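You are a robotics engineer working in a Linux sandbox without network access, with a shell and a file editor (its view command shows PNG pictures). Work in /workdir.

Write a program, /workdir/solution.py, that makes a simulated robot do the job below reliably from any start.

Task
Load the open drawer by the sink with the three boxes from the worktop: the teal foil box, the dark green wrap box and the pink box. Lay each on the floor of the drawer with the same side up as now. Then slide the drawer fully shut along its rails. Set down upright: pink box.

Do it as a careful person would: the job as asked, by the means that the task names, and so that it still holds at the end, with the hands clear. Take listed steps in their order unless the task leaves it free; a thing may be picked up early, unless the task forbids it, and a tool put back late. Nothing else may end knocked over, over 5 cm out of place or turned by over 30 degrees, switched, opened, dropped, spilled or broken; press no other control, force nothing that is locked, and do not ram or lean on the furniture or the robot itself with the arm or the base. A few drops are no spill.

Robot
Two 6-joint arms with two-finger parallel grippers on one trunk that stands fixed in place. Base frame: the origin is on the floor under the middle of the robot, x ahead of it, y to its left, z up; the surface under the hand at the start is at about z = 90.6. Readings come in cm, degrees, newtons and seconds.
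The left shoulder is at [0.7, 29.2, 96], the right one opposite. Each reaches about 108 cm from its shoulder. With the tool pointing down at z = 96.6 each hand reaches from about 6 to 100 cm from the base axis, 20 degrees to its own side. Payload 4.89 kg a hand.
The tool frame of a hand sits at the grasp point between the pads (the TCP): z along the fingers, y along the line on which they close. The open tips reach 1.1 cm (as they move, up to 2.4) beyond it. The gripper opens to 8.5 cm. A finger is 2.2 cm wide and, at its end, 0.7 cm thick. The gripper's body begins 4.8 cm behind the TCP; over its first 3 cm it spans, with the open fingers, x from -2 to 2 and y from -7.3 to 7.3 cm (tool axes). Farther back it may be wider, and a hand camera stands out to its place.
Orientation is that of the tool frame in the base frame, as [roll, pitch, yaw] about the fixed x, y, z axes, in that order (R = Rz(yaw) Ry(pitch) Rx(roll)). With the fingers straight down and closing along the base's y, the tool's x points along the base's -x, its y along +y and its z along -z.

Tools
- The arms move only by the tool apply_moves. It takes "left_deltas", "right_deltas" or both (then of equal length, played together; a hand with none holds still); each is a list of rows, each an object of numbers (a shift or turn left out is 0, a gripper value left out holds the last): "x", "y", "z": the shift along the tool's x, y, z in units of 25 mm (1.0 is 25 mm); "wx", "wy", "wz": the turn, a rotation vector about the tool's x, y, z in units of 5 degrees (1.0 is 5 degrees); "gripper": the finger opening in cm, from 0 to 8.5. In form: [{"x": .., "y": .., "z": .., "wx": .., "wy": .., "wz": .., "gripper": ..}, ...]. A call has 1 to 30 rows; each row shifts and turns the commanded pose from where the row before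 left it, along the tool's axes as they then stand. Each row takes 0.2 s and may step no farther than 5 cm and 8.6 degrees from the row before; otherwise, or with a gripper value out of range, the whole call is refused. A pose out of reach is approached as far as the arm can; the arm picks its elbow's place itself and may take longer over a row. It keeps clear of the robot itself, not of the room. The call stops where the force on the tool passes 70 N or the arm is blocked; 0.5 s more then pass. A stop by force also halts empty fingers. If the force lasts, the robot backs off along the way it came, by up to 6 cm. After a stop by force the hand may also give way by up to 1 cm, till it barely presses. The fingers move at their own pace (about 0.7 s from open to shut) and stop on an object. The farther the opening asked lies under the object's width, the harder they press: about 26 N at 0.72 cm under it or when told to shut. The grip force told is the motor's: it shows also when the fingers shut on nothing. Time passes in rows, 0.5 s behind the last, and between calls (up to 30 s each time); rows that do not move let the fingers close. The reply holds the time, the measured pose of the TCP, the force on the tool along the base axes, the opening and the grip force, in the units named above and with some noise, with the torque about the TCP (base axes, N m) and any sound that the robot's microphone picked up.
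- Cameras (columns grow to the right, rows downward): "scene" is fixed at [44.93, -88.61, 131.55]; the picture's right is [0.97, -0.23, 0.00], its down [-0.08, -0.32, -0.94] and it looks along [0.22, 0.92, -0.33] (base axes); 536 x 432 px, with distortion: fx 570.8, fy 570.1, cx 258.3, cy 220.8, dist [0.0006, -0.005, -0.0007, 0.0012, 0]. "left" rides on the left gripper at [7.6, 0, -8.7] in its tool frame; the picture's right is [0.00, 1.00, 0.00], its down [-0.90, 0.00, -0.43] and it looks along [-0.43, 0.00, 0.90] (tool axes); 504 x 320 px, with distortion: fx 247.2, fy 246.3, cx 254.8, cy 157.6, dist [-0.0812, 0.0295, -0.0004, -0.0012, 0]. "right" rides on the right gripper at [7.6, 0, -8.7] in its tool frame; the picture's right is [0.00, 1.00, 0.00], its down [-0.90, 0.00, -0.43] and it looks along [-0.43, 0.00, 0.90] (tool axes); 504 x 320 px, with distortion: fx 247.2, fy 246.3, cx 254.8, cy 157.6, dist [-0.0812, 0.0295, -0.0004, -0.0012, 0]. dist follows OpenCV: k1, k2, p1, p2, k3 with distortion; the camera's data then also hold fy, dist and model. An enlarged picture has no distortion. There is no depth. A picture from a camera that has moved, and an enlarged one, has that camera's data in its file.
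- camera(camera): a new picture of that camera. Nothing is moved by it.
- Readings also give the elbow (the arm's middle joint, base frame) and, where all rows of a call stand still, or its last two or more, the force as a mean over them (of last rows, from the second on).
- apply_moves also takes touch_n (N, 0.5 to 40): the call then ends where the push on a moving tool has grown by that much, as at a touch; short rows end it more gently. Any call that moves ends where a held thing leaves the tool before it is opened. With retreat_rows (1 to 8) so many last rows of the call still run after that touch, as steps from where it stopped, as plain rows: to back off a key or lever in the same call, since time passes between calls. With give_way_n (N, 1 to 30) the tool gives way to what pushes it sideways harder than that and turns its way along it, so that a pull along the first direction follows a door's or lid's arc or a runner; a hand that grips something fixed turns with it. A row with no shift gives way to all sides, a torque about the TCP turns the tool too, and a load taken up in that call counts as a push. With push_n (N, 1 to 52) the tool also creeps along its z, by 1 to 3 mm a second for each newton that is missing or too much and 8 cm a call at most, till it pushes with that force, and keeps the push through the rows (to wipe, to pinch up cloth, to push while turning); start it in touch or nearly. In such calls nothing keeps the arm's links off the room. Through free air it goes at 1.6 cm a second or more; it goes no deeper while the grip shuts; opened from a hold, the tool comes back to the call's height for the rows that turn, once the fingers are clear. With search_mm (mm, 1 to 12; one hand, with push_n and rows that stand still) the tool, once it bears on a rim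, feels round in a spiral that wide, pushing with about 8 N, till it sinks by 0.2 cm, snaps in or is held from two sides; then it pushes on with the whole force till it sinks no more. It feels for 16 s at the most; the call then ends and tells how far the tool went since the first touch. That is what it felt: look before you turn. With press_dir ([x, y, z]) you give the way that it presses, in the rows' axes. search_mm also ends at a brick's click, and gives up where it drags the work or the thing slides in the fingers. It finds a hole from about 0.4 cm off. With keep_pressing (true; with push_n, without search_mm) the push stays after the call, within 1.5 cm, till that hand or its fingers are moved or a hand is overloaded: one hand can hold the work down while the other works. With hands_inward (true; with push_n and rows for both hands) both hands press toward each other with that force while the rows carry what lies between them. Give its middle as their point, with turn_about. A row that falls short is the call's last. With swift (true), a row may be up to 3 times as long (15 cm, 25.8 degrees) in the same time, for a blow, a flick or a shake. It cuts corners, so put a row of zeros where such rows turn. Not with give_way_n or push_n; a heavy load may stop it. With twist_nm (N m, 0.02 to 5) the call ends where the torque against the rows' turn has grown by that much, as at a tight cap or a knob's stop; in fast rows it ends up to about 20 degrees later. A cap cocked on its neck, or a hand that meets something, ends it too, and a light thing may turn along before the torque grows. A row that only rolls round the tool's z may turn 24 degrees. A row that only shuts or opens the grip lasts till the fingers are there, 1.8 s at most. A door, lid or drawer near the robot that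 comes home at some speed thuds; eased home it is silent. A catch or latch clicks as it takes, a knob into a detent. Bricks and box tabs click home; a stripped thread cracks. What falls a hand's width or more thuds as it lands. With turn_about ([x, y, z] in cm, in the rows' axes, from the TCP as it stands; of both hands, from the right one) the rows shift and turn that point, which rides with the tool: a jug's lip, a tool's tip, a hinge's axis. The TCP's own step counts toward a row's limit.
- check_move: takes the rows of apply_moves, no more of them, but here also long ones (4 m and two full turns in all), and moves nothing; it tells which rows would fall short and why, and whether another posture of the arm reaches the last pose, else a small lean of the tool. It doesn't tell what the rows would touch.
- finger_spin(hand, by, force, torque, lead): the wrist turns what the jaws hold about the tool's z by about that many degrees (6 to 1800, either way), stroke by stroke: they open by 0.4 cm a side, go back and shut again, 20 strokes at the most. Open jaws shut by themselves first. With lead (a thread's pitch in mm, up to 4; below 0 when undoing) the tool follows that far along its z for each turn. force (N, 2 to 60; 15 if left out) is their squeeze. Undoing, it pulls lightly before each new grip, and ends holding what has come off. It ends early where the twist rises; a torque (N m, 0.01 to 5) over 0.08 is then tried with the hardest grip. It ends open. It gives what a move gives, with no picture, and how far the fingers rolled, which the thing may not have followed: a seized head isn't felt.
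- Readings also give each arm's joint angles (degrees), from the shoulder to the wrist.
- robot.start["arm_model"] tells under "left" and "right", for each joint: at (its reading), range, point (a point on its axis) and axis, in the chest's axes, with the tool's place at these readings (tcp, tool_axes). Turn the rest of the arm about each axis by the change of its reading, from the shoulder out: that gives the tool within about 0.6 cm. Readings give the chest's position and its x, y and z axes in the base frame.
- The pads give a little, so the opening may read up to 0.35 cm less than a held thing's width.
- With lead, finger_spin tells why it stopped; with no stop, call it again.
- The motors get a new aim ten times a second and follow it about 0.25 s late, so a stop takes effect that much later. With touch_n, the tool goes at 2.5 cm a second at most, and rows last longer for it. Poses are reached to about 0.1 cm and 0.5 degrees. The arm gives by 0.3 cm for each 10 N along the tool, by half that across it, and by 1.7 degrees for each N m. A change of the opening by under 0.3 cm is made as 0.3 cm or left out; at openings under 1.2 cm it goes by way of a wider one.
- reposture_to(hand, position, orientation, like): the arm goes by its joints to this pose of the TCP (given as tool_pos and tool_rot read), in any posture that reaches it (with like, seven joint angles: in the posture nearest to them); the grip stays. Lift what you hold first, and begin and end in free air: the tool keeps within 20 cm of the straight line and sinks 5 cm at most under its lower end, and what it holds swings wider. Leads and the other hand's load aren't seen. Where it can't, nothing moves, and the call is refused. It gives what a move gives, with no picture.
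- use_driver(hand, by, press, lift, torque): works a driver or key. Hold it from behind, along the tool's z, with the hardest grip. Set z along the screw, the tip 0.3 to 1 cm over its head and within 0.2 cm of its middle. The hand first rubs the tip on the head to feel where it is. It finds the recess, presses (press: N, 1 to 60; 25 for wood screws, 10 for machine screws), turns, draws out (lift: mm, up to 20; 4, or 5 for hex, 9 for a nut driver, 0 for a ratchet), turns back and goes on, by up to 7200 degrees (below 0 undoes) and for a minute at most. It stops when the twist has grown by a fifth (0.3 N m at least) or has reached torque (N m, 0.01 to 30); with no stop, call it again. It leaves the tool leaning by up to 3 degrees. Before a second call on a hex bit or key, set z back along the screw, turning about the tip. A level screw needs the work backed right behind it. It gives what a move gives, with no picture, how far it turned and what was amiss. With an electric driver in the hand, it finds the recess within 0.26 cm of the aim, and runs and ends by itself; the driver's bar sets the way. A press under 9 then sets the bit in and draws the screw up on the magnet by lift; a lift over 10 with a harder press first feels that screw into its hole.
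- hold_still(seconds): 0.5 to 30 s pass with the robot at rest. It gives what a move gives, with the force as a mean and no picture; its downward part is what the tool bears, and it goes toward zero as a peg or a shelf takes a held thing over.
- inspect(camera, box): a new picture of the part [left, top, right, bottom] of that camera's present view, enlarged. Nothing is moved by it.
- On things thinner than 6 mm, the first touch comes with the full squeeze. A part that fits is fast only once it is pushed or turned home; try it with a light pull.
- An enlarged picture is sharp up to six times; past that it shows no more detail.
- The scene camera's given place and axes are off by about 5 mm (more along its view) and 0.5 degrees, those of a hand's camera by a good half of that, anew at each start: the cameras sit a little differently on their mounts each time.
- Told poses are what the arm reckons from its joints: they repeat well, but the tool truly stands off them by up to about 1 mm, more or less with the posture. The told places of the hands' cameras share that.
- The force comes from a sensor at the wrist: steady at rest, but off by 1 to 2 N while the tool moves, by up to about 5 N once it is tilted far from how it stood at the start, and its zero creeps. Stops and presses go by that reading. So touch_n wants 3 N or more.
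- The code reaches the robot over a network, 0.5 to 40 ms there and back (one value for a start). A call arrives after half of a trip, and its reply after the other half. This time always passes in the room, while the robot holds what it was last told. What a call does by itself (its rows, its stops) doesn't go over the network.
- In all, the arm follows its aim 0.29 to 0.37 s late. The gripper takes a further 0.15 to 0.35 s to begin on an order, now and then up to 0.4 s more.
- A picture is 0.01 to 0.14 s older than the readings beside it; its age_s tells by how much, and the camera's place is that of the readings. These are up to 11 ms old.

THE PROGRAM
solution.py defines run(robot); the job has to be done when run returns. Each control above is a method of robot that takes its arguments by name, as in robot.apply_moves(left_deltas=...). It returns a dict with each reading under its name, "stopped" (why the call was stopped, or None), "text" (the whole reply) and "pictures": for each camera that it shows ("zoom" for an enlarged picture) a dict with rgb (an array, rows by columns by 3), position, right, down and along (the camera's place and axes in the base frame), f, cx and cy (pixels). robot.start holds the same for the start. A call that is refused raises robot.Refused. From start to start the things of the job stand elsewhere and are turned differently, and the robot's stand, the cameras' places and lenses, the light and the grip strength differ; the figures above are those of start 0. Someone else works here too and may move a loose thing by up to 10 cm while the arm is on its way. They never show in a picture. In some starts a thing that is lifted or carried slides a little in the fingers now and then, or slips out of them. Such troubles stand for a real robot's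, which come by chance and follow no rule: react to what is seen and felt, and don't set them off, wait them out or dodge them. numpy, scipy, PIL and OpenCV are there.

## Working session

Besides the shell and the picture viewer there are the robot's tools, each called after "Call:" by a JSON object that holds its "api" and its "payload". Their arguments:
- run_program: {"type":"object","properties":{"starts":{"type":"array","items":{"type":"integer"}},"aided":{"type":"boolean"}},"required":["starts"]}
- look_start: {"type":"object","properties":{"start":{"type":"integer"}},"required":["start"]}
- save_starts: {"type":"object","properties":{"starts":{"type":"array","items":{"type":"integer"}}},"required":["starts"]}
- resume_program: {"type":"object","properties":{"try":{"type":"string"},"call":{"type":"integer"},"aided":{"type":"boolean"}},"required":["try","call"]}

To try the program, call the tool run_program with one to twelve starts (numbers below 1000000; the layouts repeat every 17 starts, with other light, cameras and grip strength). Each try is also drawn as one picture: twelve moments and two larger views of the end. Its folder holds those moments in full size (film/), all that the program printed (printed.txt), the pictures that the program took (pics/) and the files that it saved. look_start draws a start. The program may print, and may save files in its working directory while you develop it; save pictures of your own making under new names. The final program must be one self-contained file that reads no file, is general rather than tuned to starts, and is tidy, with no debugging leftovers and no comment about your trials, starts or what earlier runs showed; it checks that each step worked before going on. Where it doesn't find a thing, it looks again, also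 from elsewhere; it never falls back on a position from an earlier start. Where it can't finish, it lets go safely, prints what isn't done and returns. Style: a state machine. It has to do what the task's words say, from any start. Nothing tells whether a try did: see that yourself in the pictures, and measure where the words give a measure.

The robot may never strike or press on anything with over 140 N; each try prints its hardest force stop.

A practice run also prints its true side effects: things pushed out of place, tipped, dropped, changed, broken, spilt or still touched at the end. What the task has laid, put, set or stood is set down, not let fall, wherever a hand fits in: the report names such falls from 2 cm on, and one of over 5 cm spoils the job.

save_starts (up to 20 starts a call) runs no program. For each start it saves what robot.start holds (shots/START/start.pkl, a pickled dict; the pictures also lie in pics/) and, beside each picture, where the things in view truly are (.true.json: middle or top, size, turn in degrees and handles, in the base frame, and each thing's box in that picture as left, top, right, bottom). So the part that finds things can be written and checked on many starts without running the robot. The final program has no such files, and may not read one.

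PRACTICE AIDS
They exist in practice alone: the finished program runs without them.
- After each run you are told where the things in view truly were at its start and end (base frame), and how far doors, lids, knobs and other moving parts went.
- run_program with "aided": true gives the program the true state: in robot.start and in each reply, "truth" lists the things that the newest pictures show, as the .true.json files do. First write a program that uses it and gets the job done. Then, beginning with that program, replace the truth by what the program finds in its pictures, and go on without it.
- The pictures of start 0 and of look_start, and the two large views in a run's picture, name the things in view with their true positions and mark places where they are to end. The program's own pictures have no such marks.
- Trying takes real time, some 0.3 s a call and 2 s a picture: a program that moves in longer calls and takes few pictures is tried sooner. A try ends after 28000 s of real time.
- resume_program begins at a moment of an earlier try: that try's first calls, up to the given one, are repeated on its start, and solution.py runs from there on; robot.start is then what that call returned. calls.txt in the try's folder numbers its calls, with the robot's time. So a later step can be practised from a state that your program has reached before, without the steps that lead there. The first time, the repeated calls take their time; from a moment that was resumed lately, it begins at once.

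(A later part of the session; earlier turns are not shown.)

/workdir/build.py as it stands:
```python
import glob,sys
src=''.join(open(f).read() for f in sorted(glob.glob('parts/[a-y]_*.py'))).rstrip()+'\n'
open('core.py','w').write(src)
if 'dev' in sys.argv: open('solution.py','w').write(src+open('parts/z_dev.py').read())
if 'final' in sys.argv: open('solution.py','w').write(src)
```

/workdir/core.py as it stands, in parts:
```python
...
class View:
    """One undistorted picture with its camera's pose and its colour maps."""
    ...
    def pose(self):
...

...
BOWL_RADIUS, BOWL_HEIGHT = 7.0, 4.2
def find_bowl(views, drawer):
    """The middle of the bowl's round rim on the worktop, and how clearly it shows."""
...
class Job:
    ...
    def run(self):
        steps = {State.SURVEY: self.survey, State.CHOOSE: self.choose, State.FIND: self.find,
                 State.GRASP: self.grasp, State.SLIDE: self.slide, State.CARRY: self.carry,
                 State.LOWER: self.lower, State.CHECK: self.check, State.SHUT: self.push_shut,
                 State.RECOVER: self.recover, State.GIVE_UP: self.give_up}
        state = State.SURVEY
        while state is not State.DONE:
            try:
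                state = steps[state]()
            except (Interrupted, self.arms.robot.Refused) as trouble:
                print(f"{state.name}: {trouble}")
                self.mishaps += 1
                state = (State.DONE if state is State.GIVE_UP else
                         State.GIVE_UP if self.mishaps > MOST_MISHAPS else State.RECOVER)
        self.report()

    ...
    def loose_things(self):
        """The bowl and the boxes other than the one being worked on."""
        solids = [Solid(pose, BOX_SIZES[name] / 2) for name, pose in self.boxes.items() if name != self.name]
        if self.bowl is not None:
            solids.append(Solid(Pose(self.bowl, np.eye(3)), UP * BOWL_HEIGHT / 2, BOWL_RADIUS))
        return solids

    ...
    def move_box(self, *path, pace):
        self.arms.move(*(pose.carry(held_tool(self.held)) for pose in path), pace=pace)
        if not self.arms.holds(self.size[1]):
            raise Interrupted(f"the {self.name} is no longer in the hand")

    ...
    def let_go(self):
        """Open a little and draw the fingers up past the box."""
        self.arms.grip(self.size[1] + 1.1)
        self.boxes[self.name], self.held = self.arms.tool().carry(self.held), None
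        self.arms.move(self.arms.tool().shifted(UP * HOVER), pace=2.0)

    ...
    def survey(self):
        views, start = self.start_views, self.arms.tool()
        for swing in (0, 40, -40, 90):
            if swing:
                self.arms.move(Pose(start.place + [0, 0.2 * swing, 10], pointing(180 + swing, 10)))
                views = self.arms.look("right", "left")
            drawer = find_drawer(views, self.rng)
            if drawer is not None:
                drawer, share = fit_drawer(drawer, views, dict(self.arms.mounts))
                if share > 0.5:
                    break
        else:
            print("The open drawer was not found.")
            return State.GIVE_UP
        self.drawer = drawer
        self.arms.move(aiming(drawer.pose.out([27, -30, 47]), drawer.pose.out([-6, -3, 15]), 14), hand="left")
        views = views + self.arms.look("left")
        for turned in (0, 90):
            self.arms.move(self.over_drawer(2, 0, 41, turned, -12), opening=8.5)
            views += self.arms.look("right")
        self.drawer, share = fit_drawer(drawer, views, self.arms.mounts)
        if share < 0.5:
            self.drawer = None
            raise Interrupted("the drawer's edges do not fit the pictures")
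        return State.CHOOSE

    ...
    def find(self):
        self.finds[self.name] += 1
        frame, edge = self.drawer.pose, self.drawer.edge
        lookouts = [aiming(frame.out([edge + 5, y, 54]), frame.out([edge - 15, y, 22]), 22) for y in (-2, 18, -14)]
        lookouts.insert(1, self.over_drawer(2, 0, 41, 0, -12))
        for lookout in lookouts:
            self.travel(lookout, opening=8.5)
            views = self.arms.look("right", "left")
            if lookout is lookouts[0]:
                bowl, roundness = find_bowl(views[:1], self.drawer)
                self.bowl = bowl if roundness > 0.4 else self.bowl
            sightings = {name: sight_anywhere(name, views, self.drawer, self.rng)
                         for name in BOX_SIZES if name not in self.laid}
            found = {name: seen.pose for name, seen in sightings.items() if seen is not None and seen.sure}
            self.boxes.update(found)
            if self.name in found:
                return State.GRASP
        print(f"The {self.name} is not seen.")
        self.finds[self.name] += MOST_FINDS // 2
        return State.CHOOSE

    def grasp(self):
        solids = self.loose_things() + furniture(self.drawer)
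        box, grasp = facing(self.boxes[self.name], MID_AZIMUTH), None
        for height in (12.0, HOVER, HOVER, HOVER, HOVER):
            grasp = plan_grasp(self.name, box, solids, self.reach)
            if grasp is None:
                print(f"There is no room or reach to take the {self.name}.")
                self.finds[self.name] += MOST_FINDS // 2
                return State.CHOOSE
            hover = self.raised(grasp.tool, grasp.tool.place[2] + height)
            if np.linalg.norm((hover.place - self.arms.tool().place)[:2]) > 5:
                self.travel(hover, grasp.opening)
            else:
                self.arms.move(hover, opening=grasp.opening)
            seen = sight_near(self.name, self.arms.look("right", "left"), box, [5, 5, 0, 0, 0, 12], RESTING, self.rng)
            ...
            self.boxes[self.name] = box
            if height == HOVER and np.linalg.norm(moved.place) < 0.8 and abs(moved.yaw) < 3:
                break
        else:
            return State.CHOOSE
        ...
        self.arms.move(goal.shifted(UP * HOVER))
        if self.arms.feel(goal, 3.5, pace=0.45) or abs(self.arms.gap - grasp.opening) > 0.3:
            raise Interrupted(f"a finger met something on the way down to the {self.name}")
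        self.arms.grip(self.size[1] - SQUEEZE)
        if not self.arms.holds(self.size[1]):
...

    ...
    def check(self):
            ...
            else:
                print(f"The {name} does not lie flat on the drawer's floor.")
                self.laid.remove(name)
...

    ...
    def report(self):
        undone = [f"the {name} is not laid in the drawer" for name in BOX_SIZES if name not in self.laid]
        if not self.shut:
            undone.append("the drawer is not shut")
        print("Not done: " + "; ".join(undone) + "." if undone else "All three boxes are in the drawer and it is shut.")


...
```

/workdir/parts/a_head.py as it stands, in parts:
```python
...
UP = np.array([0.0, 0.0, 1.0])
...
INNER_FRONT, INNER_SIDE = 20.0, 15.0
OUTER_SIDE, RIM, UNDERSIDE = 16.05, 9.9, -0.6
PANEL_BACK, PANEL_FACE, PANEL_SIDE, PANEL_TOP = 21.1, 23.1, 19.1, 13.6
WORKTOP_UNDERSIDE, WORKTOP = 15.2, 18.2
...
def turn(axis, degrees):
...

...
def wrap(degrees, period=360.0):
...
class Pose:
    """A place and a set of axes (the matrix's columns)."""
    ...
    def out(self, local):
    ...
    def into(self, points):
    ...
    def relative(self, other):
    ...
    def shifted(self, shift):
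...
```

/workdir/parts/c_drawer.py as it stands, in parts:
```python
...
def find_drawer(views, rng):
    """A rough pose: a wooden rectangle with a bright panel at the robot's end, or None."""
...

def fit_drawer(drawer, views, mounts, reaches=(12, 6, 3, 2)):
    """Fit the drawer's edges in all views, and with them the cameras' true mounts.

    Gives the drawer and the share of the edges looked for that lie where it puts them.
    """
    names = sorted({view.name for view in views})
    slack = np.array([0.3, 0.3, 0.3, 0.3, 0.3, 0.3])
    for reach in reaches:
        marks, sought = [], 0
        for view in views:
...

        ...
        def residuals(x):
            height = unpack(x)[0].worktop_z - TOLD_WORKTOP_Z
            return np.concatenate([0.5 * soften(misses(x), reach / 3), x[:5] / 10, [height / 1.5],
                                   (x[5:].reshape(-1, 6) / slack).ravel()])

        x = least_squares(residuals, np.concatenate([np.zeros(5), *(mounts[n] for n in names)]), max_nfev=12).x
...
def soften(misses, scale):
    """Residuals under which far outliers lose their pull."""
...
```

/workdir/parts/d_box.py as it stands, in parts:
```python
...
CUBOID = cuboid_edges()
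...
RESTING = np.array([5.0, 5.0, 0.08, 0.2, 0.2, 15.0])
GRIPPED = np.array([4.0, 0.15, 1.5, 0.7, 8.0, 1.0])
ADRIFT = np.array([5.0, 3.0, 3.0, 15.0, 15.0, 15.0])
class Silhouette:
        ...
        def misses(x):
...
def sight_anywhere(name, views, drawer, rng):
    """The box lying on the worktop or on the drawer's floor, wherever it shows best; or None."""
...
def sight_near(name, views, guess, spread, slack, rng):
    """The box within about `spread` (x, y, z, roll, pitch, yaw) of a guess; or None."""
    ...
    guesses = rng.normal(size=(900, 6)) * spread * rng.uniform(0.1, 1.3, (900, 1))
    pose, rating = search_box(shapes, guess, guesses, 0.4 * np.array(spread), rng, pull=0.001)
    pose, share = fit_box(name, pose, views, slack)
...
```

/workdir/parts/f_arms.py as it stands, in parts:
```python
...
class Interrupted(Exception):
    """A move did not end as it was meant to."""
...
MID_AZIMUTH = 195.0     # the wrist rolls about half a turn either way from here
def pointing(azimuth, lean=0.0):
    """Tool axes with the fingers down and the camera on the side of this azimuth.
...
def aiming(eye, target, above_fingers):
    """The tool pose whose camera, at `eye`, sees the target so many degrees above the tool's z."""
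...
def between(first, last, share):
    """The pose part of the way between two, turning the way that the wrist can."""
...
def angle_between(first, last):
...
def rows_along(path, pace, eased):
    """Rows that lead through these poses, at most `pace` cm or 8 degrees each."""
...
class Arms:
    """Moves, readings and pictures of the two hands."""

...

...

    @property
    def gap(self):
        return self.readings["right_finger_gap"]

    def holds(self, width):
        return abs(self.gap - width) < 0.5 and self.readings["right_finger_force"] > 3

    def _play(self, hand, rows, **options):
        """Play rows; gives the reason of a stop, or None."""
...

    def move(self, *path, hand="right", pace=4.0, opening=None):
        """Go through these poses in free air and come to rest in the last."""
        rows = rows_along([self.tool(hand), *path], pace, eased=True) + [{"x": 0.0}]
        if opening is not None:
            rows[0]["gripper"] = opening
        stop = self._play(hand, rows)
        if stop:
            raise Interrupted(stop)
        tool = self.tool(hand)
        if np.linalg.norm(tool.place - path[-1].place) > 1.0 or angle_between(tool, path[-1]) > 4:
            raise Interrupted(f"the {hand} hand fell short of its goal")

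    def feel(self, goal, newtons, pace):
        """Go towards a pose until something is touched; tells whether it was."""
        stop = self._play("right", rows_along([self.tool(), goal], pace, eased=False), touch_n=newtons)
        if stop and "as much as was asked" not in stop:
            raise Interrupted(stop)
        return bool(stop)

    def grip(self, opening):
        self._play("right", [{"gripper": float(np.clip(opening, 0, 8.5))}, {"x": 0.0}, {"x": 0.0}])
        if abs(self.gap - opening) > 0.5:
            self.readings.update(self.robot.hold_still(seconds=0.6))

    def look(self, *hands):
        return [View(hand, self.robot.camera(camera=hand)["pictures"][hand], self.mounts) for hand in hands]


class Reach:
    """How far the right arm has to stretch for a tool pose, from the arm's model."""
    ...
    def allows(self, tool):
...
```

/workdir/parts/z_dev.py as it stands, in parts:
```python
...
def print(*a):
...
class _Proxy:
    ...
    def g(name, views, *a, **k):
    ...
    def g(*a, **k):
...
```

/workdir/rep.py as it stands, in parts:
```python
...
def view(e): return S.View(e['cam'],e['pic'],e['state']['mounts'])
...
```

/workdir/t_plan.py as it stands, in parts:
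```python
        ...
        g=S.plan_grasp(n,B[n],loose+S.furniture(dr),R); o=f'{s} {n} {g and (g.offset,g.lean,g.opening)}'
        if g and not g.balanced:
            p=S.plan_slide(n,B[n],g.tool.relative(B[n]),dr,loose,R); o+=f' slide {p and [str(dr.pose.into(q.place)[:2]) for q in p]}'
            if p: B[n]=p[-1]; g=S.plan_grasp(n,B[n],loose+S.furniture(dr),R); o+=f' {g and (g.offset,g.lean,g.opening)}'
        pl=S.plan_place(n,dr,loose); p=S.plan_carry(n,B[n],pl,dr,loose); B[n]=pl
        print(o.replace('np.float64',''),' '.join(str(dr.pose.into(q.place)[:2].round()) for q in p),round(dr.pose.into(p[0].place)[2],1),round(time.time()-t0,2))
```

View /workdir/v/a.png

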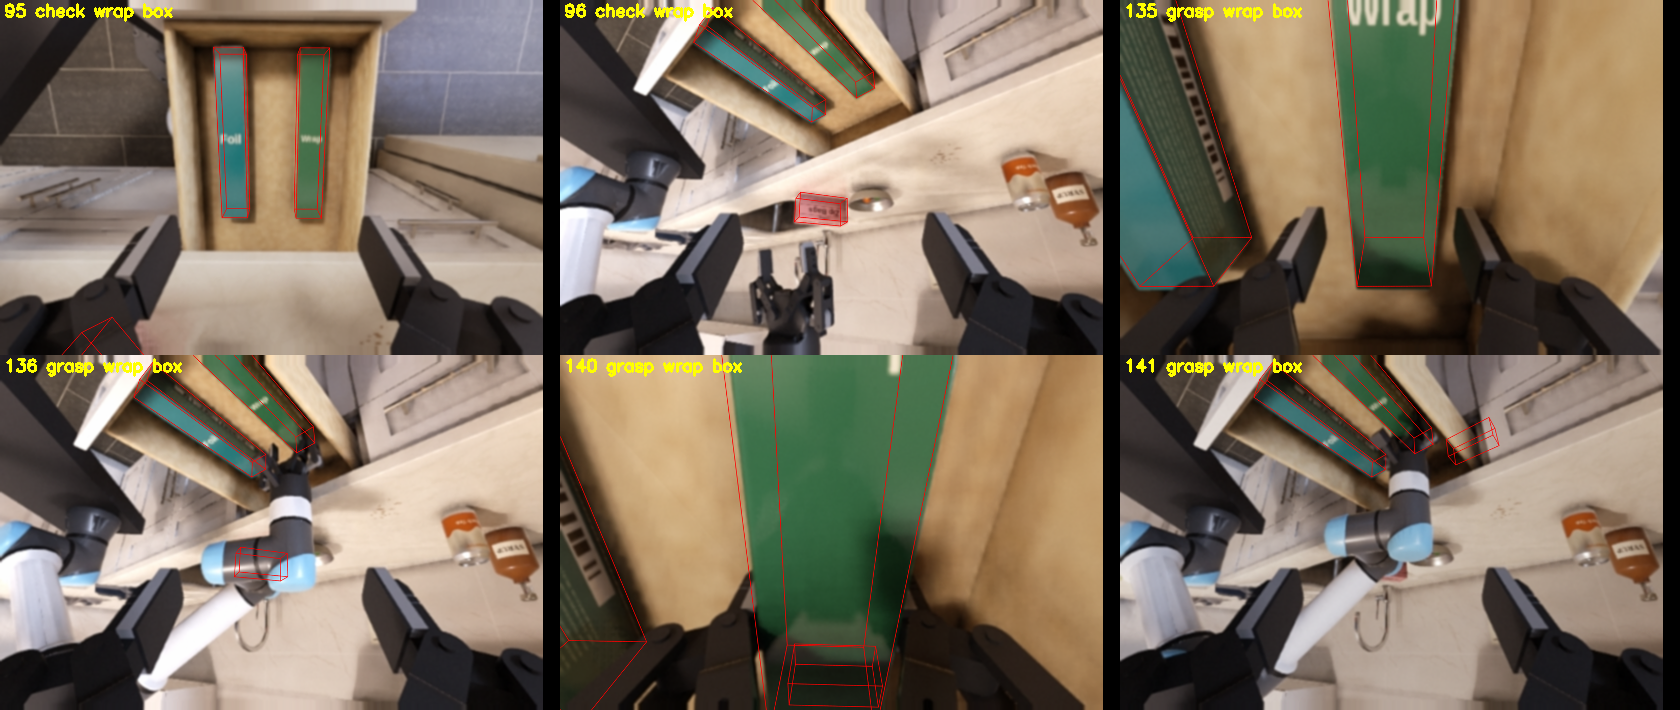

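```bash
cd /workdir && cp -r parts parts_v1 && python3 - <<'E'
import re
def sub(f,a,b,n=1):
    s=open(f).read(); assert s.count(a)>=1,(f,a); open(f,'w').write(s.replace(a,b) if n==0 else s.replace(a,b,n))
f='parts/c_drawer.py'
sub(f,'''def fit_drawer(drawer, views, mounts, reaches=(12, 6, 3, 2)):
    """Fit the drawer's edges in all views, and with them the cameras' true mounts.

    Gives the drawer and the share of the edges looked for that lie where it puts them.
    """
    names = sorted({view.name for view in views})
    slack = np.array([0.3, 0.3, 0.3, 0.3, 0.3, 0.3])
    for reach in reaches:
''','''def fit_drawer(drawer, views, mounts, slack):
    """Fit the drawer's edges in all views, and with them the cameras' mounts.

    The mounts may change by about `slack` (cm and degrees). Gives the drawer and the share
    of the edges looked for that lie where it puts them.
    """
    names = sorted({view.name for view in views})
    believed = np.concatenate([mounts[name] for name in names])
    for reach in (12, 6, 3, 2):
''')
sub(f,'''            return np.concatenate([0.5 * soften(misses(x), reach / 3), x[:5] / 10, [height / 1.5],
                                   (x[5:].reshape(-1, 6) / slack).ravel()])
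''','''            return np.concatenate([0.5 * soften(misses(x), reach / 3), x[:5] / 10, [height / 1.5],
                                   (x[5:] - believed) / slack])
''')
f='parts/f_arms.py'
s=open(f).read()
a=s.index('    def move(self, *path'); b=s.index('    def grip(self, opening)')
s=s[:a]+'''    def move(self, *path, hand="right", pace=4.0, opening=None):
        """Go through these poses in free air and come to rest in the last."""
        for poses in (path, path[-1:]):
            rows = rows_along([self.tool(hand), *poses], pace, eased=True) + [{"x": 0.0}]
            if opening is not None:
                rows[0]["gripper"] = opening
            stop = self._play(hand, rows)
            if stop:
                raise Interrupted(stop)
            if np.linalg.norm(self.readings[f"{hand}_force"]) > 15:
                raise Interrupted(f"the {hand} hand bears on something")
            tool = self.tool(hand)
            if np.linalg.norm(tool.place - path[-1].place) < 1.0 and angle_between(tool, path[-1]) < 4:
                return
        raise Interrupted(f"the {hand} hand fell short of its goal")

    def feel(self, *path, newtons, pace):
        """Go through these poses until something is touched; tells whether it was."""
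        stop = self._play("right", rows_along([self.tool(), *path], pace, eased=False), touch_n=newtons)
        if stop and "as much as was asked" not in stop:
            raise Interrupted(stop)
        return bool(stop)

    def creep(self, goal, newtons=6.0):
        """Go to a pose close to other things, stopping at the first touch."""
        if self.feel(goal, newtons=newtons, pace=0.45):
            raise Interrupted("something is in the hand's way")

'''+s[b:]
open(f,'w').write(s)
E
cat > parts/g_plan.py <<'E'
# ---------------------------------------------------------------- planning

GRIP_DEPTH = 1.8        # of the TCP under a box's top
HOVER = 5.5             # over a grasp: the fingertips are then clear of the box
LANE = 7.3              # so far from the drawer's middle the gripper still fits between its walls


@dataclass
class Solid:
    """A cuboid, widened by `radius` in its own x and y."""
    pose: Pose
    half: np.ndarray
    radius: float = 0.0

    def distance(self, points):
        """From its surface; negative inside."""
        x, y, z = np.moveaxis(np.abs(self.pose.into(points)) - self.half, -1, 0)
        return corner_distance(corner_distance(x, y) - self.radius, z)


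def corner_distance(first, second):
    return np.hypot(np.maximum(first, 0), np.maximum(second, 0)) + np.minimum(np.maximum(first, second), 0)


def clearance(points, solids):
    return min([float(solid.distance(points).min()) for solid in solids], default=99.0)


def furniture(drawer):
    """The worktop and the drawer's floor, walls and panel."""
    def block(low, high):
        low, high = np.array(low, float), np.array(high, float)
        return Solid(Pose(drawer.pose.out((low + high) / 2), drawer.pose.axes), np.abs(high - low) / 2)

    return [block((drawer.edge - 60, -150, WORKTOP_UNDERSIDE), (drawer.edge, 150, WORKTOP)),
            block((drawer.edge - 60, -150, -20), (-INNER_FRONT, 150, WORKTOP)),
            block((-INNER_FRONT, -OUTER_SIDE, -5), (PANEL_BACK, OUTER_SIDE, 0)),
            block((INNER_FRONT, -OUTER_SIDE, 0), (PANEL_BACK, OUTER_SIDE, RIM)),
            block((PANEL_BACK, -PANEL_SIDE, -5), (PANEL_FACE, PANEL_SIDE, PANEL_TOP)),
            *(block((-INNER_FRONT, side * INNER_SIDE, 0), (PANEL_BACK, side * OUTER_SIDE, RIM)) for side in (-1, 1))]


def box_points(name):
    """Points along a box's edges, in its own frame."""
    shares = np.linspace(0, 1, 17)[:, None, None]
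    return (CUBOID[:, 0] + shares * (CUBOID[:, 1] - CUBOID[:, 0])).reshape(-1, 3) * BOX_SIZES[name] / 2


def hand_points(opening):
    """Points on the fingers, the gripper's body, its camera and the wrist, in the tool's frame."""
    tip, pad = np.interp(opening, [0, 5, 7, 8.5], [2.4, 2.1, 1.6, 1.1]), opening / 2
    knuckle = np.interp(opening, [0, 8.5], [6.2, 7.3])
    profile = [(1.1, pad, tip), (1.1, pad + 0.7, tip), (1.1, pad + 1.0, tip - 1.8), (1.1, pad + 1.5, tip - 3.8),
               (1.5, pad + 2.4, -3.3), (2, knuckle, -5), (2, knuckle, -6.4), (2, knuckle, -7.8), (2, 0, -4.8)]
    fingers = [(a * x, b * y, z) for x, y, z in profile for a in (-1, 0, 1) for b in (-1, 1)]
    spokes = np.radians(np.arange(0, 360, 45))
    rings = [(radius * np.cos(spoke), radius * np.sin(spoke), z) for spoke in spokes
             for radius, z in [*((3.9, z) for z in range(-8, -21, -2)), (5.5, -22), (14, -23)]]
    housings = itertools.product((-5.6, 6.3, 9.8), (-2.2, 2.2), (-8, -10, -12))
    return np.array([*fingers, *rings, *housings])


def facing(pose, azimuth):
    """The same box with its x on the side of this azimuth."""
    return pose if abs(wrap(pose.yaw - azimuth)) <= 90 else Pose(pose.place, pose.axes @ turn("z", 180))


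@dataclass
class Grasp:
    offset: float   # along the box from its middle
    lean: float
    opening: float

    def tool(self, name, box):
        height = BOX_SIZES[name][2] / 2 - GRIP_DEPTH
        return box.carry(Pose(np.array([self.offset, 0, height]), pointing(0, self.lean)))


def plan_grasp(name, box, solids, reach):
    """The grasp nearest to the box's middle for which there is room and reach; or None."""
    length, width, _ = BOX_SIZES[name]
    best, least = None, np.inf
    for offset, lean, spare in itertools.product(
            sorted(np.arange(-(length // 2) + 1, length // 2), key=abs), (0, 10, 20), (2.5, 1.4)):
        grasp = Grasp(offset, lean, min(width + spare, 8.5))
        tool, cost = grasp.tool(name, box), abs(offset) + 0.3 * lean + (2.5 - spare)
        if cost >= least or not reach.allows(tool.shifted(UP * HOVER)):
            continue
        points = tool.out(np.vstack([hand_points(grasp.opening), hand_points(width)]))
        room = clearance(points + UP * np.arange(0, 20, 1.5)[:, None, None], solids)
        cost += 4 * max(0.8 - room, 0)
        if room > 0.15 and cost < least:
            best, least = grasp, cost
    return best


def intrusion(body, path, solids):
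    """By how much a body's points, led through these poses, come too near to a solid.

    Too near is under a centimetre, or nearer than they are at first.
    """
    swept = np.vstack([between(a, b, share).out(body)
                       for a, b in zip(path, path[1:]) for share in np.linspace(0.1, 1, 10)])
    first = path[0].out(body)
    return max([min(solid.distance(first).min(), 1.0) - solid.distance(swept).min() for solid in solids], default=0.0)


def plan_slide(name, box, grip, drawer, loose, reach):
    """A way along the worktop to a place where the box can be taken by its middle; or None."""
    here, worktop = drawer.pose.into(box.place), furniture(drawer)[0]
    places = [np.array([x, y, here[2]]) for x in drawer.edge - np.arange(6, 15, 1.5) for y in np.arange(-16, 16.1, 2)]
    for place in sorted(places, key=lambda p: np.abs(p - here).sum()):
        there = Pose(drawer.pose.out(place), box.axes)
        if (not reach.allows(Grasp(0, 0, 8.5).tool(name, there).shifted(UP * 2 * HOVER))
                or clearance(there.out(box_points(name)), loose) < 2.8
                or clearance(there.carry(grip).out(hand_points(8.5)), [*loose, worktop]) < 0.2):
            continue
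        for corner in ([place[0], here[1]], place[:2], [here[0], place[1]]):
            path = [box, Pose(drawer.pose.out([*corner, here[2]]), box.axes), there]
            if intrusion(box_points(name), path, loose) < 0.15:
                return path
    return None


def plan_place(name, drawer, loose):
    """Where in the drawer the box goes: the long ones along its sides, the pink one between them."""
    length, width, height = BOX_SIZES[name]
    midway = (drawer.edge + INNER_FRONT) / 2
    wished = {"foil box": LANE, "wrap box": -LANE, "pink box": 0.0}[name]
    play = max((INNER_FRONT - drawer.edge - length) / 2 - 2, 0)
    tool = Pose(UP * (height / 2 - GRIP_DEPTH), pointing(0))
    points = np.vstack([box_points(name), tool.out(hand_points(width + 1.0))])

    def worth(spot):
        room = clearance(drawer.pose.out(points + [*spot, height / 2]), loose)
        return 30 * min(room, 0.6) - abs(spot[0] - midway) - abs(spot[1] - wished)

    spots = itertools.product(midway + np.unique(np.linspace(-play, play, 7)), np.linspace(-LANE, LANE, 37))
    return Pose(drawer.pose.out([*max(spots, key=worth), height / 2]), drawer.pose.axes)


def plan_carry(name, box, grip, place, drawer, loose):
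    """The lowest clear way up from where a box lies to above a place, never over the bare floor."""
    here, there = drawer.pose.into(box.place), drawer.pose.into(place.place)
    foot = drawer.pose.into(box.out(box_points(name)))[:, 2].min()
    front, lane = max(here[0], drawer.edge - 7), np.clip(here[1], -9, 9)
    body = np.vstack([box_points(name), grip.out(hand_points(BOX_SIZES[name][1]))])
    heights = [z for z in (2.0, 6.5, 9.5, WORKTOP + 2, WORKTOP + BOWL_HEIGHT + 1.5, WORKTOP + 10) if z > foot]
    best, least = None, np.inf
    for height, corners, (begin, end) in itertools.product(
            heights, ([(here[0], lane)], [(front, lane)], [(front, here[1]), (front, lane)]),
            ((0.05, 0.55), (0.25, 0.75), (0.5, 1.0))):
        path = [Pose(drawer.pose.out([*spot, here[2] + height - foot]), box.axes) for spot in (here[:2], *corners)]
        last = Pose(drawer.pose.out([*there[:2], height + BOX_SIZES[name][2] / 2]), place.axes)
        path += [Pose(between(path[-1], last, share).place, axes) for share, axes in
                 ((begin, box.axes), (end, place.axes), (1.0, place.axes))]
        crowding = intrusion(body, [box, *path], loose + furniture(drawer))
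        if crowding < least - 0.1:
            best, least = path, crowding
        if least < 0.3:
            break
    return best


E
cat > parts/h_job.py <<'E'
# ---------------------------------------------------------------- the job

class State(Enum):
    SURVEY = auto()     # find the drawer and post the left camera
    CHOOSE = auto()     # pick the next box, or go on to shut the drawer
    FIND = auto()       # look for that box and for what lies around it
    GRASP = auto()      # go to it, looking on the way, and shut the fingers on it
    SLIDE = auto()      # pull it to where it can be taken by its middle
    CARRY = auto()      # lift it and bring it over its place in the drawer
    LOWER = auto()      # set it down on the drawer's floor and let go
    CHECK = auto()      # see that all laid boxes lie as they should
    SHUT = auto()       # push the drawer home
    RECOVER = auto()    # get the hand free after a step that went amiss
    PUT_BACK = auto()   # return the held box to where it was taken from
    GIVE_UP = auto()    # let go safely and draw back
    DONE = auto()


HANDLE = np.array([26.2, 0.0, 5.6])     # the middle of the drawer's handle, in its frame
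FINGERS_TO_HANDLE = 1.8                 # from the TCP to the bar's middle when they touch
OVERHANG = 2.4                          # of the worktop over the shut drawer's face
SQUEEZE = 0.4                           # under a box's width: firm, but too little to dent it
MOST_FINDS, MOST_MISHAPS = 14, 12


class Job:
    def __init__(self, robot):
        self.arms, self.reach = Arms(robot), Reach(robot.start)
        self.start_views = [View(hand, robot.start["pictures"][hand], self.arms.mounts)
                            for hand in self.arms.mounts if hand in robot.start["pictures"]]
        self.rng = np.random.default_rng(0)
        self.drawer = None
        self.bowl = None
        self.boxes = {}         # where each box last rested
        self.laid = set()
        self.name = None        # the box being worked on
        self.grip = None        # the tool's pose in that box's frame, while it is held
        self.place = None       # where it is to lie
        self.finds = Counter()
        self.mishaps = []       # the states that went amiss
        self.shut = False

    def run(self):
        steps = {State.SURVEY: self.survey, State.CHOOSE: self.choose, State.FIND: self.find,
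                 State.GRASP: self.grasp, State.SLIDE: self.slide, State.CARRY: self.carry,
                 State.LOWER: self.lower, State.CHECK: self.check, State.SHUT: self.push_shut,
                 State.RECOVER: self.recover, State.PUT_BACK: self.put_back, State.GIVE_UP: self.give_up}
        state = State.SURVEY
        while state is not State.DONE:
            try:
                state = steps[state]()
            except (Interrupted, self.arms.robot.Refused) as trouble:
                print(f"{state.name}: {trouble}")
                self.mishaps.append(state)
                state = (State.DONE if state is State.GIVE_UP else
                         State.GIVE_UP if len(self.mishaps) > MOST_MISHAPS else State.RECOVER)
        self.report()

    # ------------------------------------------------------------ the empty hand

    @property
    def size(self):
        return BOX_SIZES[self.name]

    def over_drawer(self, x, y, z, turned=0.0, lean=0.0):
        return self.drawer.pose.carry(Pose(np.array([x, y, z], float), pointing(turned, lean)))

    def loose_things(self):
        """The bowl and the boxes other than the one being worked on."""
        solids = [Solid(pose, BOX_SIZES[name] / 2) for name, pose in self.boxes.items() if name != self.name]
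        if self.bowl is not None:
            solids.append(Solid(Pose(self.bowl, np.eye(3)), UP * BOWL_HEIGHT / 2, BOWL_RADIUS))
        return solids

    def raised(self, tool, z):
        """The pose lifted to at least z, and drawn in towards the shoulder as far as the reach demands."""
        lifted = tool.shifted(UP * max(z - tool.place[2], 0))
        inward = (self.reach.base - tool.place) * [1, 1, 0]
        for _ in range(25):
            if self.reach.allows(lifted):
                break
            lifted = lifted.shifted(inward / np.linalg.norm(inward))
        return lifted

    def travel(self, goal, opening):
        """Take the empty right hand to a pose: over everything in the way, then carefully down."""
        tool, safe = self.arms.tool(), self.drawer.worktop_z + 13
        if np.linalg.norm((goal.place - tool.place)[:2]) < 1.5 and angle_between(tool, goal) < 6:
            self.arms.move(Pose(np.append(goal.place[:2], tool.place[2]), goal.axes), opening=opening)
        else:
            self.arms.move(self.raised(tool, safe), self.raised(goal, safe), opening=opening)
        if np.linalg.norm(goal.place - self.arms.tool().place) > 0.5:
            self.arms.creep(goal)

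    # ------------------------------------------------------------ the held box

    @property
    def holding(self):
        return self.grip is not None and self.arms.holds(self.size[1])

    def held_box(self):
        return self.arms.tool().carry(self.grip.inverse)

    def see_held(self):
        """Measure how the box lies in the hand, where the pictures show it; gives its pose."""
        if not self.holding:
            raise Interrupted(f"the {self.name} is no longer in the hand")
        views = self.arms.look("right", "left")
        for spread in ([1.2, 0, 0.8, 0, 6, 0], [3, 0, 2, 0, 20, 0]):
            seen = sight_near(self.name, views, self.held_box(), spread, GRIPPED, self.rng)
            if seen is not None and seen.sure:
                self.grip = seen.pose.relative(self.arms.tool())
                break
        return self.held_box()

    def move_box(self, *path, pace):
        self.arms.move(*(pose.carry(self.grip) for pose in path), pace=pace)
        if not self.holding:
            raise Interrupted(f"the {self.name} is no longer in the hand")

    def set_down(self, place):
        """Lower the box from just over a place until it is borne there, and let go."""
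        def height():
            return self.held_box().place[2] - place.place[2]

        if height() > 2:
            self.arms.creep(place.shifted(UP * 1.2).carry(self.grip), newtons=8.0)
        borne = self.arms.feel(place.shifted(-UP * 2.5).carry(self.grip), newtons=4.0, pace=0.2)
        if abs(height()) > 0.8 or not self.holding:
            self.see_held()
        if not borne or abs(height()) > 1.5:
            raise Interrupted(f"the {self.name} did not come to rest where it should")
        self.let_go()

    def let_go(self):
        """Open a little and draw the fingers up past the box."""
        self.arms.open_to(self.size[1] + 1.1)
        self.boxes[self.name], self.grip = self.held_box(), None
        self.arms.move(self.arms.tool().shifted(UP * HOVER), pace=2.0)

    # ------------------------------------------------------------ states

    def survey(self):
        views, start = self.start_views, self.arms.tool()
        for swing in (0, 40, -40, 90):
            if swing:
                self.arms.move(Pose(start.place + [0, 0.2 * swing, 10], pointing(180 + swing, 10)))
                views = self.arms.look("right", "left")
            drawer = find_drawer(views, self.rng)
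            if drawer is not None:
                drawer, share = fit_drawer(drawer, views, dict(self.arms.mounts), slack=0.3)
                if share > 0.5:
                    break
        else:
            print("The open drawer was not found.")
            return State.GIVE_UP
        self.drawer = drawer
        self.arms.move(aiming(drawer.pose.out([28, -31, 48]), drawer.pose.out([-6, -3, 15]), 24), hand="left")
        views = views + self.arms.look("left")
        for turned in (0, 90):
            self.arms.move(self.over_drawer(2, 0, 41, turned, -12), opening=8.5)
            views += self.arms.look("right")
        self.drawer, share = fit_drawer(drawer, views, self.arms.mounts, slack=0.3)
        if share < 0.5:
            self.drawer = None
            raise Interrupted("the drawer's edges do not fit the pictures")
        return State.CHOOSE

    def choose(self):
        waiting = [name for name in BOX_SIZES if name not in self.laid]
        if not waiting:
            return State.SHUT
        hopeful = [name for name in waiting if self.finds[name] < MOST_FINDS]
        if not hopeful:
            return State.GIVE_UP
        self.name = hopeful[0]
        return State.FIND

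    def find(self):
        self.finds[self.name] += 1
        frame, edge = self.drawer.pose, self.drawer.edge
        lookouts = [aiming(frame.out([edge + 5, y, 54]), frame.out([edge - 15, y, 22]), 22) for y in (-2, 18, -14)]
        lookouts.insert(1, self.over_drawer(2, 0, 41, 0, -12))
        for lookout in lookouts:
            self.travel(lookout, opening=8.5)
            views = self.arms.look("right", "left")
            if lookout is lookouts[0]:
                bowl, roundness = find_bowl(views[:1], self.drawer)
                self.bowl = bowl if roundness > 0.4 else self.bowl
            sightings = {name: sight_anywhere(name, views, self.drawer, self.rng)
                         for name in BOX_SIZES if name not in self.laid}
            found = {name: seen.pose for name, seen in sightings.items() if seen is not None and seen.sure}
            self.boxes.update(found)
            if self.name in found:
                return State.GRASP
        print(f"The {self.name} is not seen.")
        self.finds[self.name] += MOST_FINDS // 2
        return State.CHOOSE

    def grasp(self):
        solids = self.loose_things() + furniture(self.drawer)
        box, grasp = facing(self.boxes[self.name], MID_AZIMUTH), None
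        for height in (12.0, HOVER, HOVER, HOVER, HOVER):
            grasp = plan_grasp(self.name, box, solids, self.reach)
            if grasp is None:
                print(f"There is no room or reach to take the {self.name}.")
                self.finds[self.name] += MOST_FINDS // 4
                return State.CHOOSE
            tool = grasp.tool(self.name, box)
            self.travel(self.raised(tool, tool.place[2] + height), grasp.opening)
            seen = sight_near(self.name, self.arms.look("right", "left"), box, [5, 5, 0, 0, 0, 12], RESTING, self.rng)
            if seen is None or not seen.sure:
                return State.CHOOSE
            moved, box = box.relative(seen.pose), seen.pose
            self.boxes[self.name] = box
            if height == HOVER and np.linalg.norm(moved.place) < 0.8 and abs(moved.yaw) < 3:
                break
        else:
            return State.CHOOSE
        tool = grasp.tool(self.name, box)
        self.arms.move(tool.shifted(UP * HOVER))
        self.arms.creep(tool, newtons=3.5)
        if abs(self.arms.gap - grasp.opening) > 0.3:
            raise Interrupted(f"a finger met something on the way down to the {self.name}")
        self.grip = box.relative(tool)
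        self.arms.open_to(self.size[1] - SQUEEZE)
        self.see_held()
        return State.CARRY if grasp.lean == 0 and abs(self.grip.place[0]) < 2.8 else State.SLIDE

    def slide(self):
        box = self.held_box()
        path = plan_slide(self.name, Pose(box.place, turn("z", box.yaw)), self.grip,
                          self.drawer, self.loose_things(), self.reach)
        if path is not None:
            self.arms.feel(*(pose.shifted(UP * 0.4).carry(self.grip) for pose in path), newtons=10.0, pace=0.5)
            self.arms.feel(self.arms.tool().shifted(UP * -0.7), newtons=3.0, pace=0.15)
        elif abs(self.grip.place[0]) < 4.5:
            return State.CARRY
        self.let_go()
        self.finds[self.name] += 1
        return State.GRASP if path is not None and self.finds[self.name] < MOST_FINDS else State.CHOOSE

    def carry(self):
        loose = self.loose_things()
        self.place = plan_place(self.name, self.drawer, loose)
        self.move_box(*plan_carry(self.name, self.held_box(), self.grip, self.place, self.drawer, loose), pace=2.5)
        return State.LOWER

    def lower(self):
        solids = self.loose_things() + furniture(self.drawer)
        for _ in range(2):
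            height = self.see_held().place[2] - self.place.place[2]
            hand = self.place.carry(self.grip).out(hand_points(self.size[1]))
            if clearance(hand + UP * np.arange(0.5, 20, 1.5)[:, None, None], solids) < -0.4:
                raise Interrupted(f"the {self.name} sits so askew that the hand would not fit in the drawer")
            heights = [max(height, 1.2)] + [RIM - 1.4] * int(height > RIM)
            self.move_box(*(self.place.shifted(UP * z) for z in heights), pace=1.8)
            if height <= RIM:
                break
        self.set_down(self.place)
        self.laid.add(self.name)
        return State.CHECK

    def check(self):
        self.travel(self.over_drawer(2, 0, 41, 0, -12), opening=self.arms.gap)
        self.arms.open_to(8.5)
        views = self.arms.look("right", "left")
        drawer, share = fit_drawer(self.drawer, views, dict(self.arms.mounts), slack=0.01)
        if share > 0.5 and abs(drawer.edge - self.drawer.edge) > 0.6:
            self.drawer = drawer
        for name in list(self.laid):
            seen = sight_anywhere(name, views, self.drawer, self.rng)
            if seen is not None and seen.sure and seen.pose.place[2] < self.drawer.pose.place[2] + RIM:
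                self.boxes[name] = seen.pose
            else:
                print(f"The {name} does not lie flat on the drawer's floor.")
                self.laid.remove(name)
        return State.CHOOSE

    def push_shut(self):
        def pushing(x, rise=0.0):
            return self.over_drawer(x, 0, HANDLE[2] + rise, 0, 18)

        touch = HANDLE[0] + FINGERS_TO_HANDLE
        home = touch - (PANEL_FACE - self.drawer.edge + OVERHANG)
        self.travel(pushing(touch + 4), opening=0.0)
        self.arms.feel(pushing(home + 4), newtons=40.0, pace=0.5)
        for newtons in (12.0, 25.0, 40.0):
            self.arms.clicked = False
            self.arms.feel(pushing(home - 2.5), newtons=newtons, pace=0.25)
            short = self.drawer.pose.into(self.arms.tool().place)[0] - home
            if short < 0.3 or (self.arms.clicked and short < 1.0):
                self.shut = True
                break
        self.arms.move(pushing(home + short + 8), pushing(home + short + 14, 30))
        return State.DONE

    def recover(self):
        if self.drawer is None:
            return State.SURVEY
        if self.holding:
            return State.PUT_BACK
        if State.SHUT in self.mishaps:
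            self.arms.move(self.arms.tool().shifted(self.drawer.pose.axes[:, 0] * 6))
            return State.DONE if self.shut else State.SHUT
        if self.grip is not None:
            self.grip = None
            self.arms.open_to(max(self.arms.gap, self.size[1]) + 1.1)
        tool = self.arms.tool()
        self.arms.move(self.raised(tool, tool.place[2] + HOVER))
        return State.CHECK

    def put_back(self):
        box, origin = self.see_held(), self.boxes[self.name]
        if np.linalg.norm(box.place - origin.place) > 2:
            way = plan_carry(self.name, origin, self.grip, Pose(box.place, turn("z", box.yaw)),
                             self.drawer, self.loose_things())
            self.move_box(*reversed(way), pace=2.0)
        self.set_down(origin)
        return State.CHECK

    def give_up(self):
        if self.holding:
            self.arms.move(self.arms.tool().shifted(UP))
            if self.arms.feel(self.arms.tool().shifted(-UP * 30), newtons=6.0, pace=0.3):
                self.let_go()
        if self.drawer is not None:
            self.arms.move(self.raised(self.arms.tool(), self.drawer.worktop_z + 16))
        return State.DONE

    def report(self):
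        undone = [f"the {name} is not laid in the drawer" for name in BOX_SIZES if name not in self.laid]
        if not self.shut:
            undone.append("the drawer is not shut")
        print("Not done: " + "; ".join(undone) + "." if undone else "All three boxes are in the drawer and it is shut.")


def run(robot):
    Job(robot).run()
E
python3 - <<'E'
def sub(f,a,b,n=1):
    s=open(f).read(); assert s.count(a)>=1,(f,a); open(f,'w').write(s.replace(a,b) if n==0 else s.replace(a,b,n))
sub('parts/f_arms.py','def grip(self, opening)','def open_to(self, opening)')
sub('parts/a_head.py','''    @property
    def yaw(self):''','''    @property
    def inverse(self):
        return Pose(-self.place @ self.axes, self.axes.T)

    @property
    def yaw(self):''')
sub('parts/d_box.py','GRIPPED = np.array([4.0,','GRIPPED = np.array([1.5,')
sub('parts/d_box.py','pull=0.001','pull=0.002')
s=open('t_plan.py').read()
s=s.replace("if g and not g.balanced:","if g and (g.lean or abs(g.offset)>2.5):").replace("g.tool.relative(B[n])","B[n].relative(g.tool(n,B[n]))").replace("S.plan_carry(n,B[n],pl,dr,loose)","S.plan_carry(n,B[n],B[n].relative(g.tool(n,B[n])),pl,dr,loose)")
open('t_plan.py','w').write(s)
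E
python3 build.py dev && python3 t_plan.py | cut -c1-200
```

```text
{'base': array([  6.01, -42.  ,  96.02]), 'span': np.float64(81.70467126060369), 'aside': np.float64(13.398717999999999), 'knuckle': np.float64(10.006587174858417), 'hand': np.float64(24.2044220000000
0 foil box ((5.0), 0, (7.5)) slide ['[-26.09 -12.23]', '[-22.5  -12.23]', '[-22.5 -12. ]'] ((0.0), 0, (7.5)) [-22. -12.] [-22.  -9.] [-21.  -8.] [-8. -0.] [3. 7.] 22.7 0.11
0 wrap box ((3.0), 20, (7.5)) slide ['[-31.54 -25.31]', '[-24.   -25.31]', '[-24. -14.]'] ((0.0), 0, (7.5)) [-24. -14.] [-24.  -9.] [-23.  -9.] [-9. -8.] [ 3. -7.] 22.7 0.03
0 pink box ((0.0), 0, (8.5)) [-30.  20.] [-20.   9.] [-19.   9.] [-7.  4.] [ 3. -0.] 24.2 0.08
1 foil box ((5.0), 0, (7.5)) slide ['[-26.16  -6.36]', '[-22.5   -6.36]', '[-22.5  -6. ]'] ((0.0), 0, (7.5)) [-23.  -6.] [-23.  -6.] [-21.  -5.] [-8.  1.] [3. 7.] 22.7 0.12
1 wrap box ((2.0), 20, (7.5)) slide ['[-31.61 -19.3 ]', '[-22.5 -19.3]', '[-22.5 -10. ]'] ((0.0), 0, (7.5)) [-23. -10.] [-22.  -9.] [-21.  -9.] [-8. -8.] [ 3. -7.] 22.7 0.03
1 pink box ((0.0), 0, (8.5)) [-29.  23.] [-20.   9.] [-19.   9.] [-7.  4.] [ 3. -0.] 24.2 0.06
2 foil box ((0.0), 0, (7.5)) [-20.  -8.] [-20.  -8.] [-19.  -7.] [-7.  0.] [3. 7.] 22.7 0.02
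2 wrap box ((0.0), 10, (7.5)) slide ['[-31.54 -18.24]', '[-24.   -18.24]', '[-24. -14.]'] ((0.0), 0, (7.5)) [-24. -14.] [-24.  -9.] [-23.  -9.] [-9. -8.] [ 3. -7.] 22.7 0.03
2 pink box ((0.0), 0, (8.5)) [-31.  23.] [-21.  23.] [-20.   9.] [-19.   9.] [-7.  4.] [ 3. -0.] 24.2 0.09
3 foil box ((5.0), 0, (7.5)) slide ['[-26.02  -6.08]', '[-22.5   -6.08]', '[-22.5  -6. ]'] ((0.0), 0, (7.5)) [-23.  -6.] [-23.  -6.] [-21.  -5.] [-8.  1.] [3. 7.] 22.7 0.11
3 wrap box ((1.0), 10, (7.5)) slide ['[-31.54 -19.09]', '[-24.   -19.09]', '[-24. -14.]'] ((0.0), 0, (7.5)) [-24. -14.] [-24.  -9.] [-23.  -9.] [-9. -8.] [ 3. -7.] 22.7 0.03
3 pink box ((0.0), 0, (8.5)) [-31.  22.] [-21.  22.] [-20.   9.] [-19.   9.] [-7.  4.] [ 3. -0.] 24.2 0.09
4 foil box ((0.0), 0, (7.5)) [-19. -10.] [-19.  -9.] [-18.  -8.] [-7. -0.] [3. 7.] 22.7 0.02
4 wrap box ((1.0), 20, (7.5)) slide ['[-31.61 -20.72]', '[-24.   -20.72]', '[-24. -12.]'] ((0.0), 0, (7.5)) [-24. -12.] [-24.  -9.] [-23.  -9.] [-9. -8.] [ 3. -7.] 22.7 0.03
4 pink box ((0.0), 0, (8.5)) [-33.  24.] [-21.  24.] [-20.   9.] [-19.   9.] [-7.  4.] [ 3. -0.] 24.2 0.09
5 foil box ((0.0), 0, (7.5)) [-21.  -9.] [-21.  -9.] [-20.  -8.] [-8.  0.] [3. 7.] 22.7 0.02
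5 wrap box ((5.0), 20, (7.5)) slide ['[-31.54 -19.52]', '[-24.   -19.52]', '[-24.  -6.]'] ((0.0), 0, (7.5)) [-24.  -6.] [-24.  -6.] [-23.  -6.] [-9. -7.] [ 3. -7.] 22.7 0.03
5 pink box ((0.0), 0, (8.5)) [-29.  21.] [-20.   9.] [-19.   9.] [-7.  4.] [ 3. -0.] 24.2 0.06
6 foil box ((0.0), 0, (7.5)) [-20.  -8.] [-20.  -8.] [-19.  -7.] [-7.  0.] [3. 7.] 22.7 0.02
6 wrap box ((0.0), 20, (7.5)) slide ['[-31.61 -20.58]', '[-24.   -20.58]', '[-24. -14.]'] ((0.0), 0, (7.5)) [-24. -14.] [-24.  -9.] [-23.  -9.] [-9. -8.] [ 3. -7.] 22.7 0.03
6 pink box ((0.0), 0, (8.5)) [-32.  22.] [-21.  22.] [-20.   9.] [-19.   9.] [-7.  4.] [ 3. -0.] 24.2 0.1
7 foil box ((0.0), 0, (7.5)) [-21.  -5.] [-21.  -5.] [-20.  -4.] [-8.  2.] [3. 7.] 22.7 0.02
7 wrap box ((6.0), 20, (7.5)) slide ['[-31.54 -20.36]', '[-24.   -20.36]', '[-24.  -6.]'] ((0.0), 0, (7.5)) [-24.  -6.] [-24.  -6.] [-23.  -6.] [-9. -7.] [ 3. -7.] 22.7 0.03
7 pink box ((0.0), 0, (8.5)) [-29.  21.] [-20.  21.] [-20.   9.] [-19.   9.] [-7.  4.] [ 3. -0.] 24.2 0.09
8 foil box ((5.0), 0, (7.5)) slide ['[-26.09  -7.99]', '[-22.5   -7.99]', '[-22.5  -8. ]'] ((0.0), 0, (7.5)) [-23.  -8.] [-23.  -8.] [-21.  -7.] [-8.  0.] [3. 7.] 22.7 0.11
8 wrap box ((0.0), 20, (7.5)) slide ['[-31.54 -20.93]', '[-24.   -20.93]', '[-24. -14.]'] ((0.0), 0, (7.5)) [-24. -14.] [-24.  -9.] [-23.  -9.] [-9. -8.] [ 3. -7.] 22.7 0.03
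8 pink box ((0.0), 0, (8.5)) [-31.  20.] [-20.  20.] [-20.   9.] [-19.   9.] [-7.  4.] [ 3. -0.] 24.2 0.09
9 foil box ((0.0), 0, (7.5)) [-21. -13.] [-21.  -9.] [-20.  -8.] [-8. -0.] [3. 7.] 22.7 0.02
9 wrap box ((3.0), 20, (7.5)) slide ['[-31.61 -20.44]', '[-24.   -20.44]', '[-24.  -8.]'] ((0.0), 0, (7.5)) [-24.  -8.] [-24.  -8.] [-23.  -8.] [-9. -8.] [ 3. -7.] 22.7 0.03
9 pink box ((0.0), 0, (8.5)) [-31.  24.] [-20.   9.] [-19.   9.] [-7.  4.] [ 3. -0.] 24.2 0.06
10 foil box ((5.0), 0, (7.5)) slide ['[-26.02  -4.95]', '[-22.5   -4.95]', '[-22.5  -4. ]'] ((0.0), 0, (7.5)) [-22.  -4.] [-22.  -4.] [-21.  -3.] [-8.  2.] [3. 7.] 22.7 0.11
10 wrap box ((0.0), 10, (7.5)) slide ['[-31.54 -17.96]', '[-24.   -17.96]', '[-24. -14.]'] ((0.0), 0, (7.5)) [-24. -14.] [-24.  -9.] [-23.  -9.] [-9. -8.] [ 3. -7.] 22.7 0.03
10 pink box ((0.0), 0, (8.5)) [-32.  24.] [-21.  24.] [-20.   9.] [-19.   9.] [-7.  4.] [ 3. -0.] 24.2 0.09
11 foil box ((5.0), 0, (7.5)) slide ['[-26.09  -4.74]', '[-22.5   -4.74]', '[-22.5  -4. ]'] ((0.0), 0, (7.5)) [-22.  -4.] [-22.  -4.] [-21.  -3.] [-8.  2.] [3. 7.] 22.7 0.11
11 wrap box ((0.0), 10, (7.5)) slide ['[-31.61 -17.75]', '[-24.   -17.75]', '[-24. -14.]'] ((0.0), 0, (7.5)) [-24. -14.] [-24.  -9.] [-23.  -9.] [-9. -8.] [ 3. -7.] 22.7 0.03
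11 pink box ((0.0), 0, (8.5)) [-30.  24.] [-21.  24.] [-20.   9.] [-19.   9.] [-7.  4.] [ 3. -0.] 24.2 0.09
12 foil box ((5.0), 0, (7.5)) slide ['[-26.09  -6.86]', '[-22.5   -6.86]', '[-22.5  -6. ]'] ((0.0), 0, (7.5)) [-23.  -6.] [-23.  -6.] [-21.  -5.] [-8.  1.] [3. 7.] 22.7 0.1
12 wrap box ((5.0), 20, (7.5)) slide ['[-31.54 -19.8 ]', '[-24.  -19.8]', '[-24.  -6.]'] ((0.0), 0, (7.5)) [-24.  -6.] [-24.  -6.] [-23.  -6.] [-9. -7.] [ 3. -7.] 22.7 0.04
12 pink box ((0.0), 0, (8.5)) [-30.  25.] [-21.  25.] [-20.   9.] [-19.   9.] [-7.  4.] [ 3. -0.] 24.2 0.09
13 foil box ((5.0), 0, (7.5)) slide ['[-26.09  -8.84]', '[-22.5   -8.84]', '[-22.5  -8. ]'] ((0.0), 0, (7.5)) [-23.  -8.] [-23.  -8.] [-21.  -7.] [-8.  0.] [3. 7.] 22.7 0.12
13 wrap box ((0.0), 20, (7.5)) slide ['[-31.61 -21.85]', '[-24.   -21.85]', '[-24. -14.]'] ((0.0), 0, (7.5)) [-24. -14.] [-24.  -9.] [-23.  -9.] [-9. -8.] [ 3. -7.] 22.7 0.03
13 pink box ((0.0), 0, (8.5)) [-31.  23.] [-20.   9.] [-19.   9.] [-7.  4.] [ 3. -0.] 24.2 0.07
14 foil box ((0.0), 0, (7.5)) [-24. -11.] [-24.  -9.] [-22.  -8.] [-9. -0.] [3. 7.] 22.7 0.02
14 wrap box ((0.0), 20, (7.5)) slide ['[-31.61 -19.02]', '[-24.   -19.02]', '[-24. -12.]'] ((0.0), 0, (7.5)) [-24. -12.] [-24.  -9.] [-23.  -9.] [-9. -8.] [ 3. -7.] 22.7 0.03
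14 pink box ((0.0), 0, (8.5)) [-29.  25.] [-20.   9.] [-19.   9.] [-7.  4.] [ 3. -0.] 24.2 0.07
15 foil box ((5.0), 0, (7.5)) slide ['[-26.09  -7.  ]', '[-22.5  -7. ]', '[-22.5  -8. ]'] ((0.0), 0, (7.5)) [-23.  -8.] [-23.  -8.] [-21.  -7.] [-8.  0.] [3. 7.] 22.7 0.12
15 wrap box ((2.0), 10, (7.5)) slide ['[-31.54 -19.94]', '[-24.   -19.94]', '[-24. -14.]'] ((0.0), 0, (7.5)) [-24. -14.] [-24.  -9.] [-23.  -9.] [-9. -8.] [ 3. -7.] 22.7 0.03
15 pink box ((0.0), 0, (8.5)) [-29.  23.] [-21.  23.] [-20.   9.] [-19.   9.] [-7.  4.] [ 3. -0.] 24.2 0.09
16 foil box ((5.0), 0, (7.5)) slide ['[-26.02  -5.23]', '[-22.5   -5.23]', '[-22.5  -6. ]'] ((0.0), 0, (7.5)) [-23.  -6.] [-23.  -6.] [-21.  -5.] [-8.  1.] [3. 7.] 22.7 0.11
16 wrap box ((3.0), 20, (7.5)) slide ['[-31.54 -18.24]', '[-24.   -18.24]', '[-24.  -6.]'] ((0.0), 0, (7.5)) [-24.  -6.] [-24.  -6.] [-23.  -6.] [-9. -7.] [ 3. -7.] 22.7 0.03
16 pink box ((0.0), 0, (8.5)) [-32.  24.] [-20.   9.] [-19.   9.] [-7.  4.] [ 3. -0.] 24.2 0.07
```

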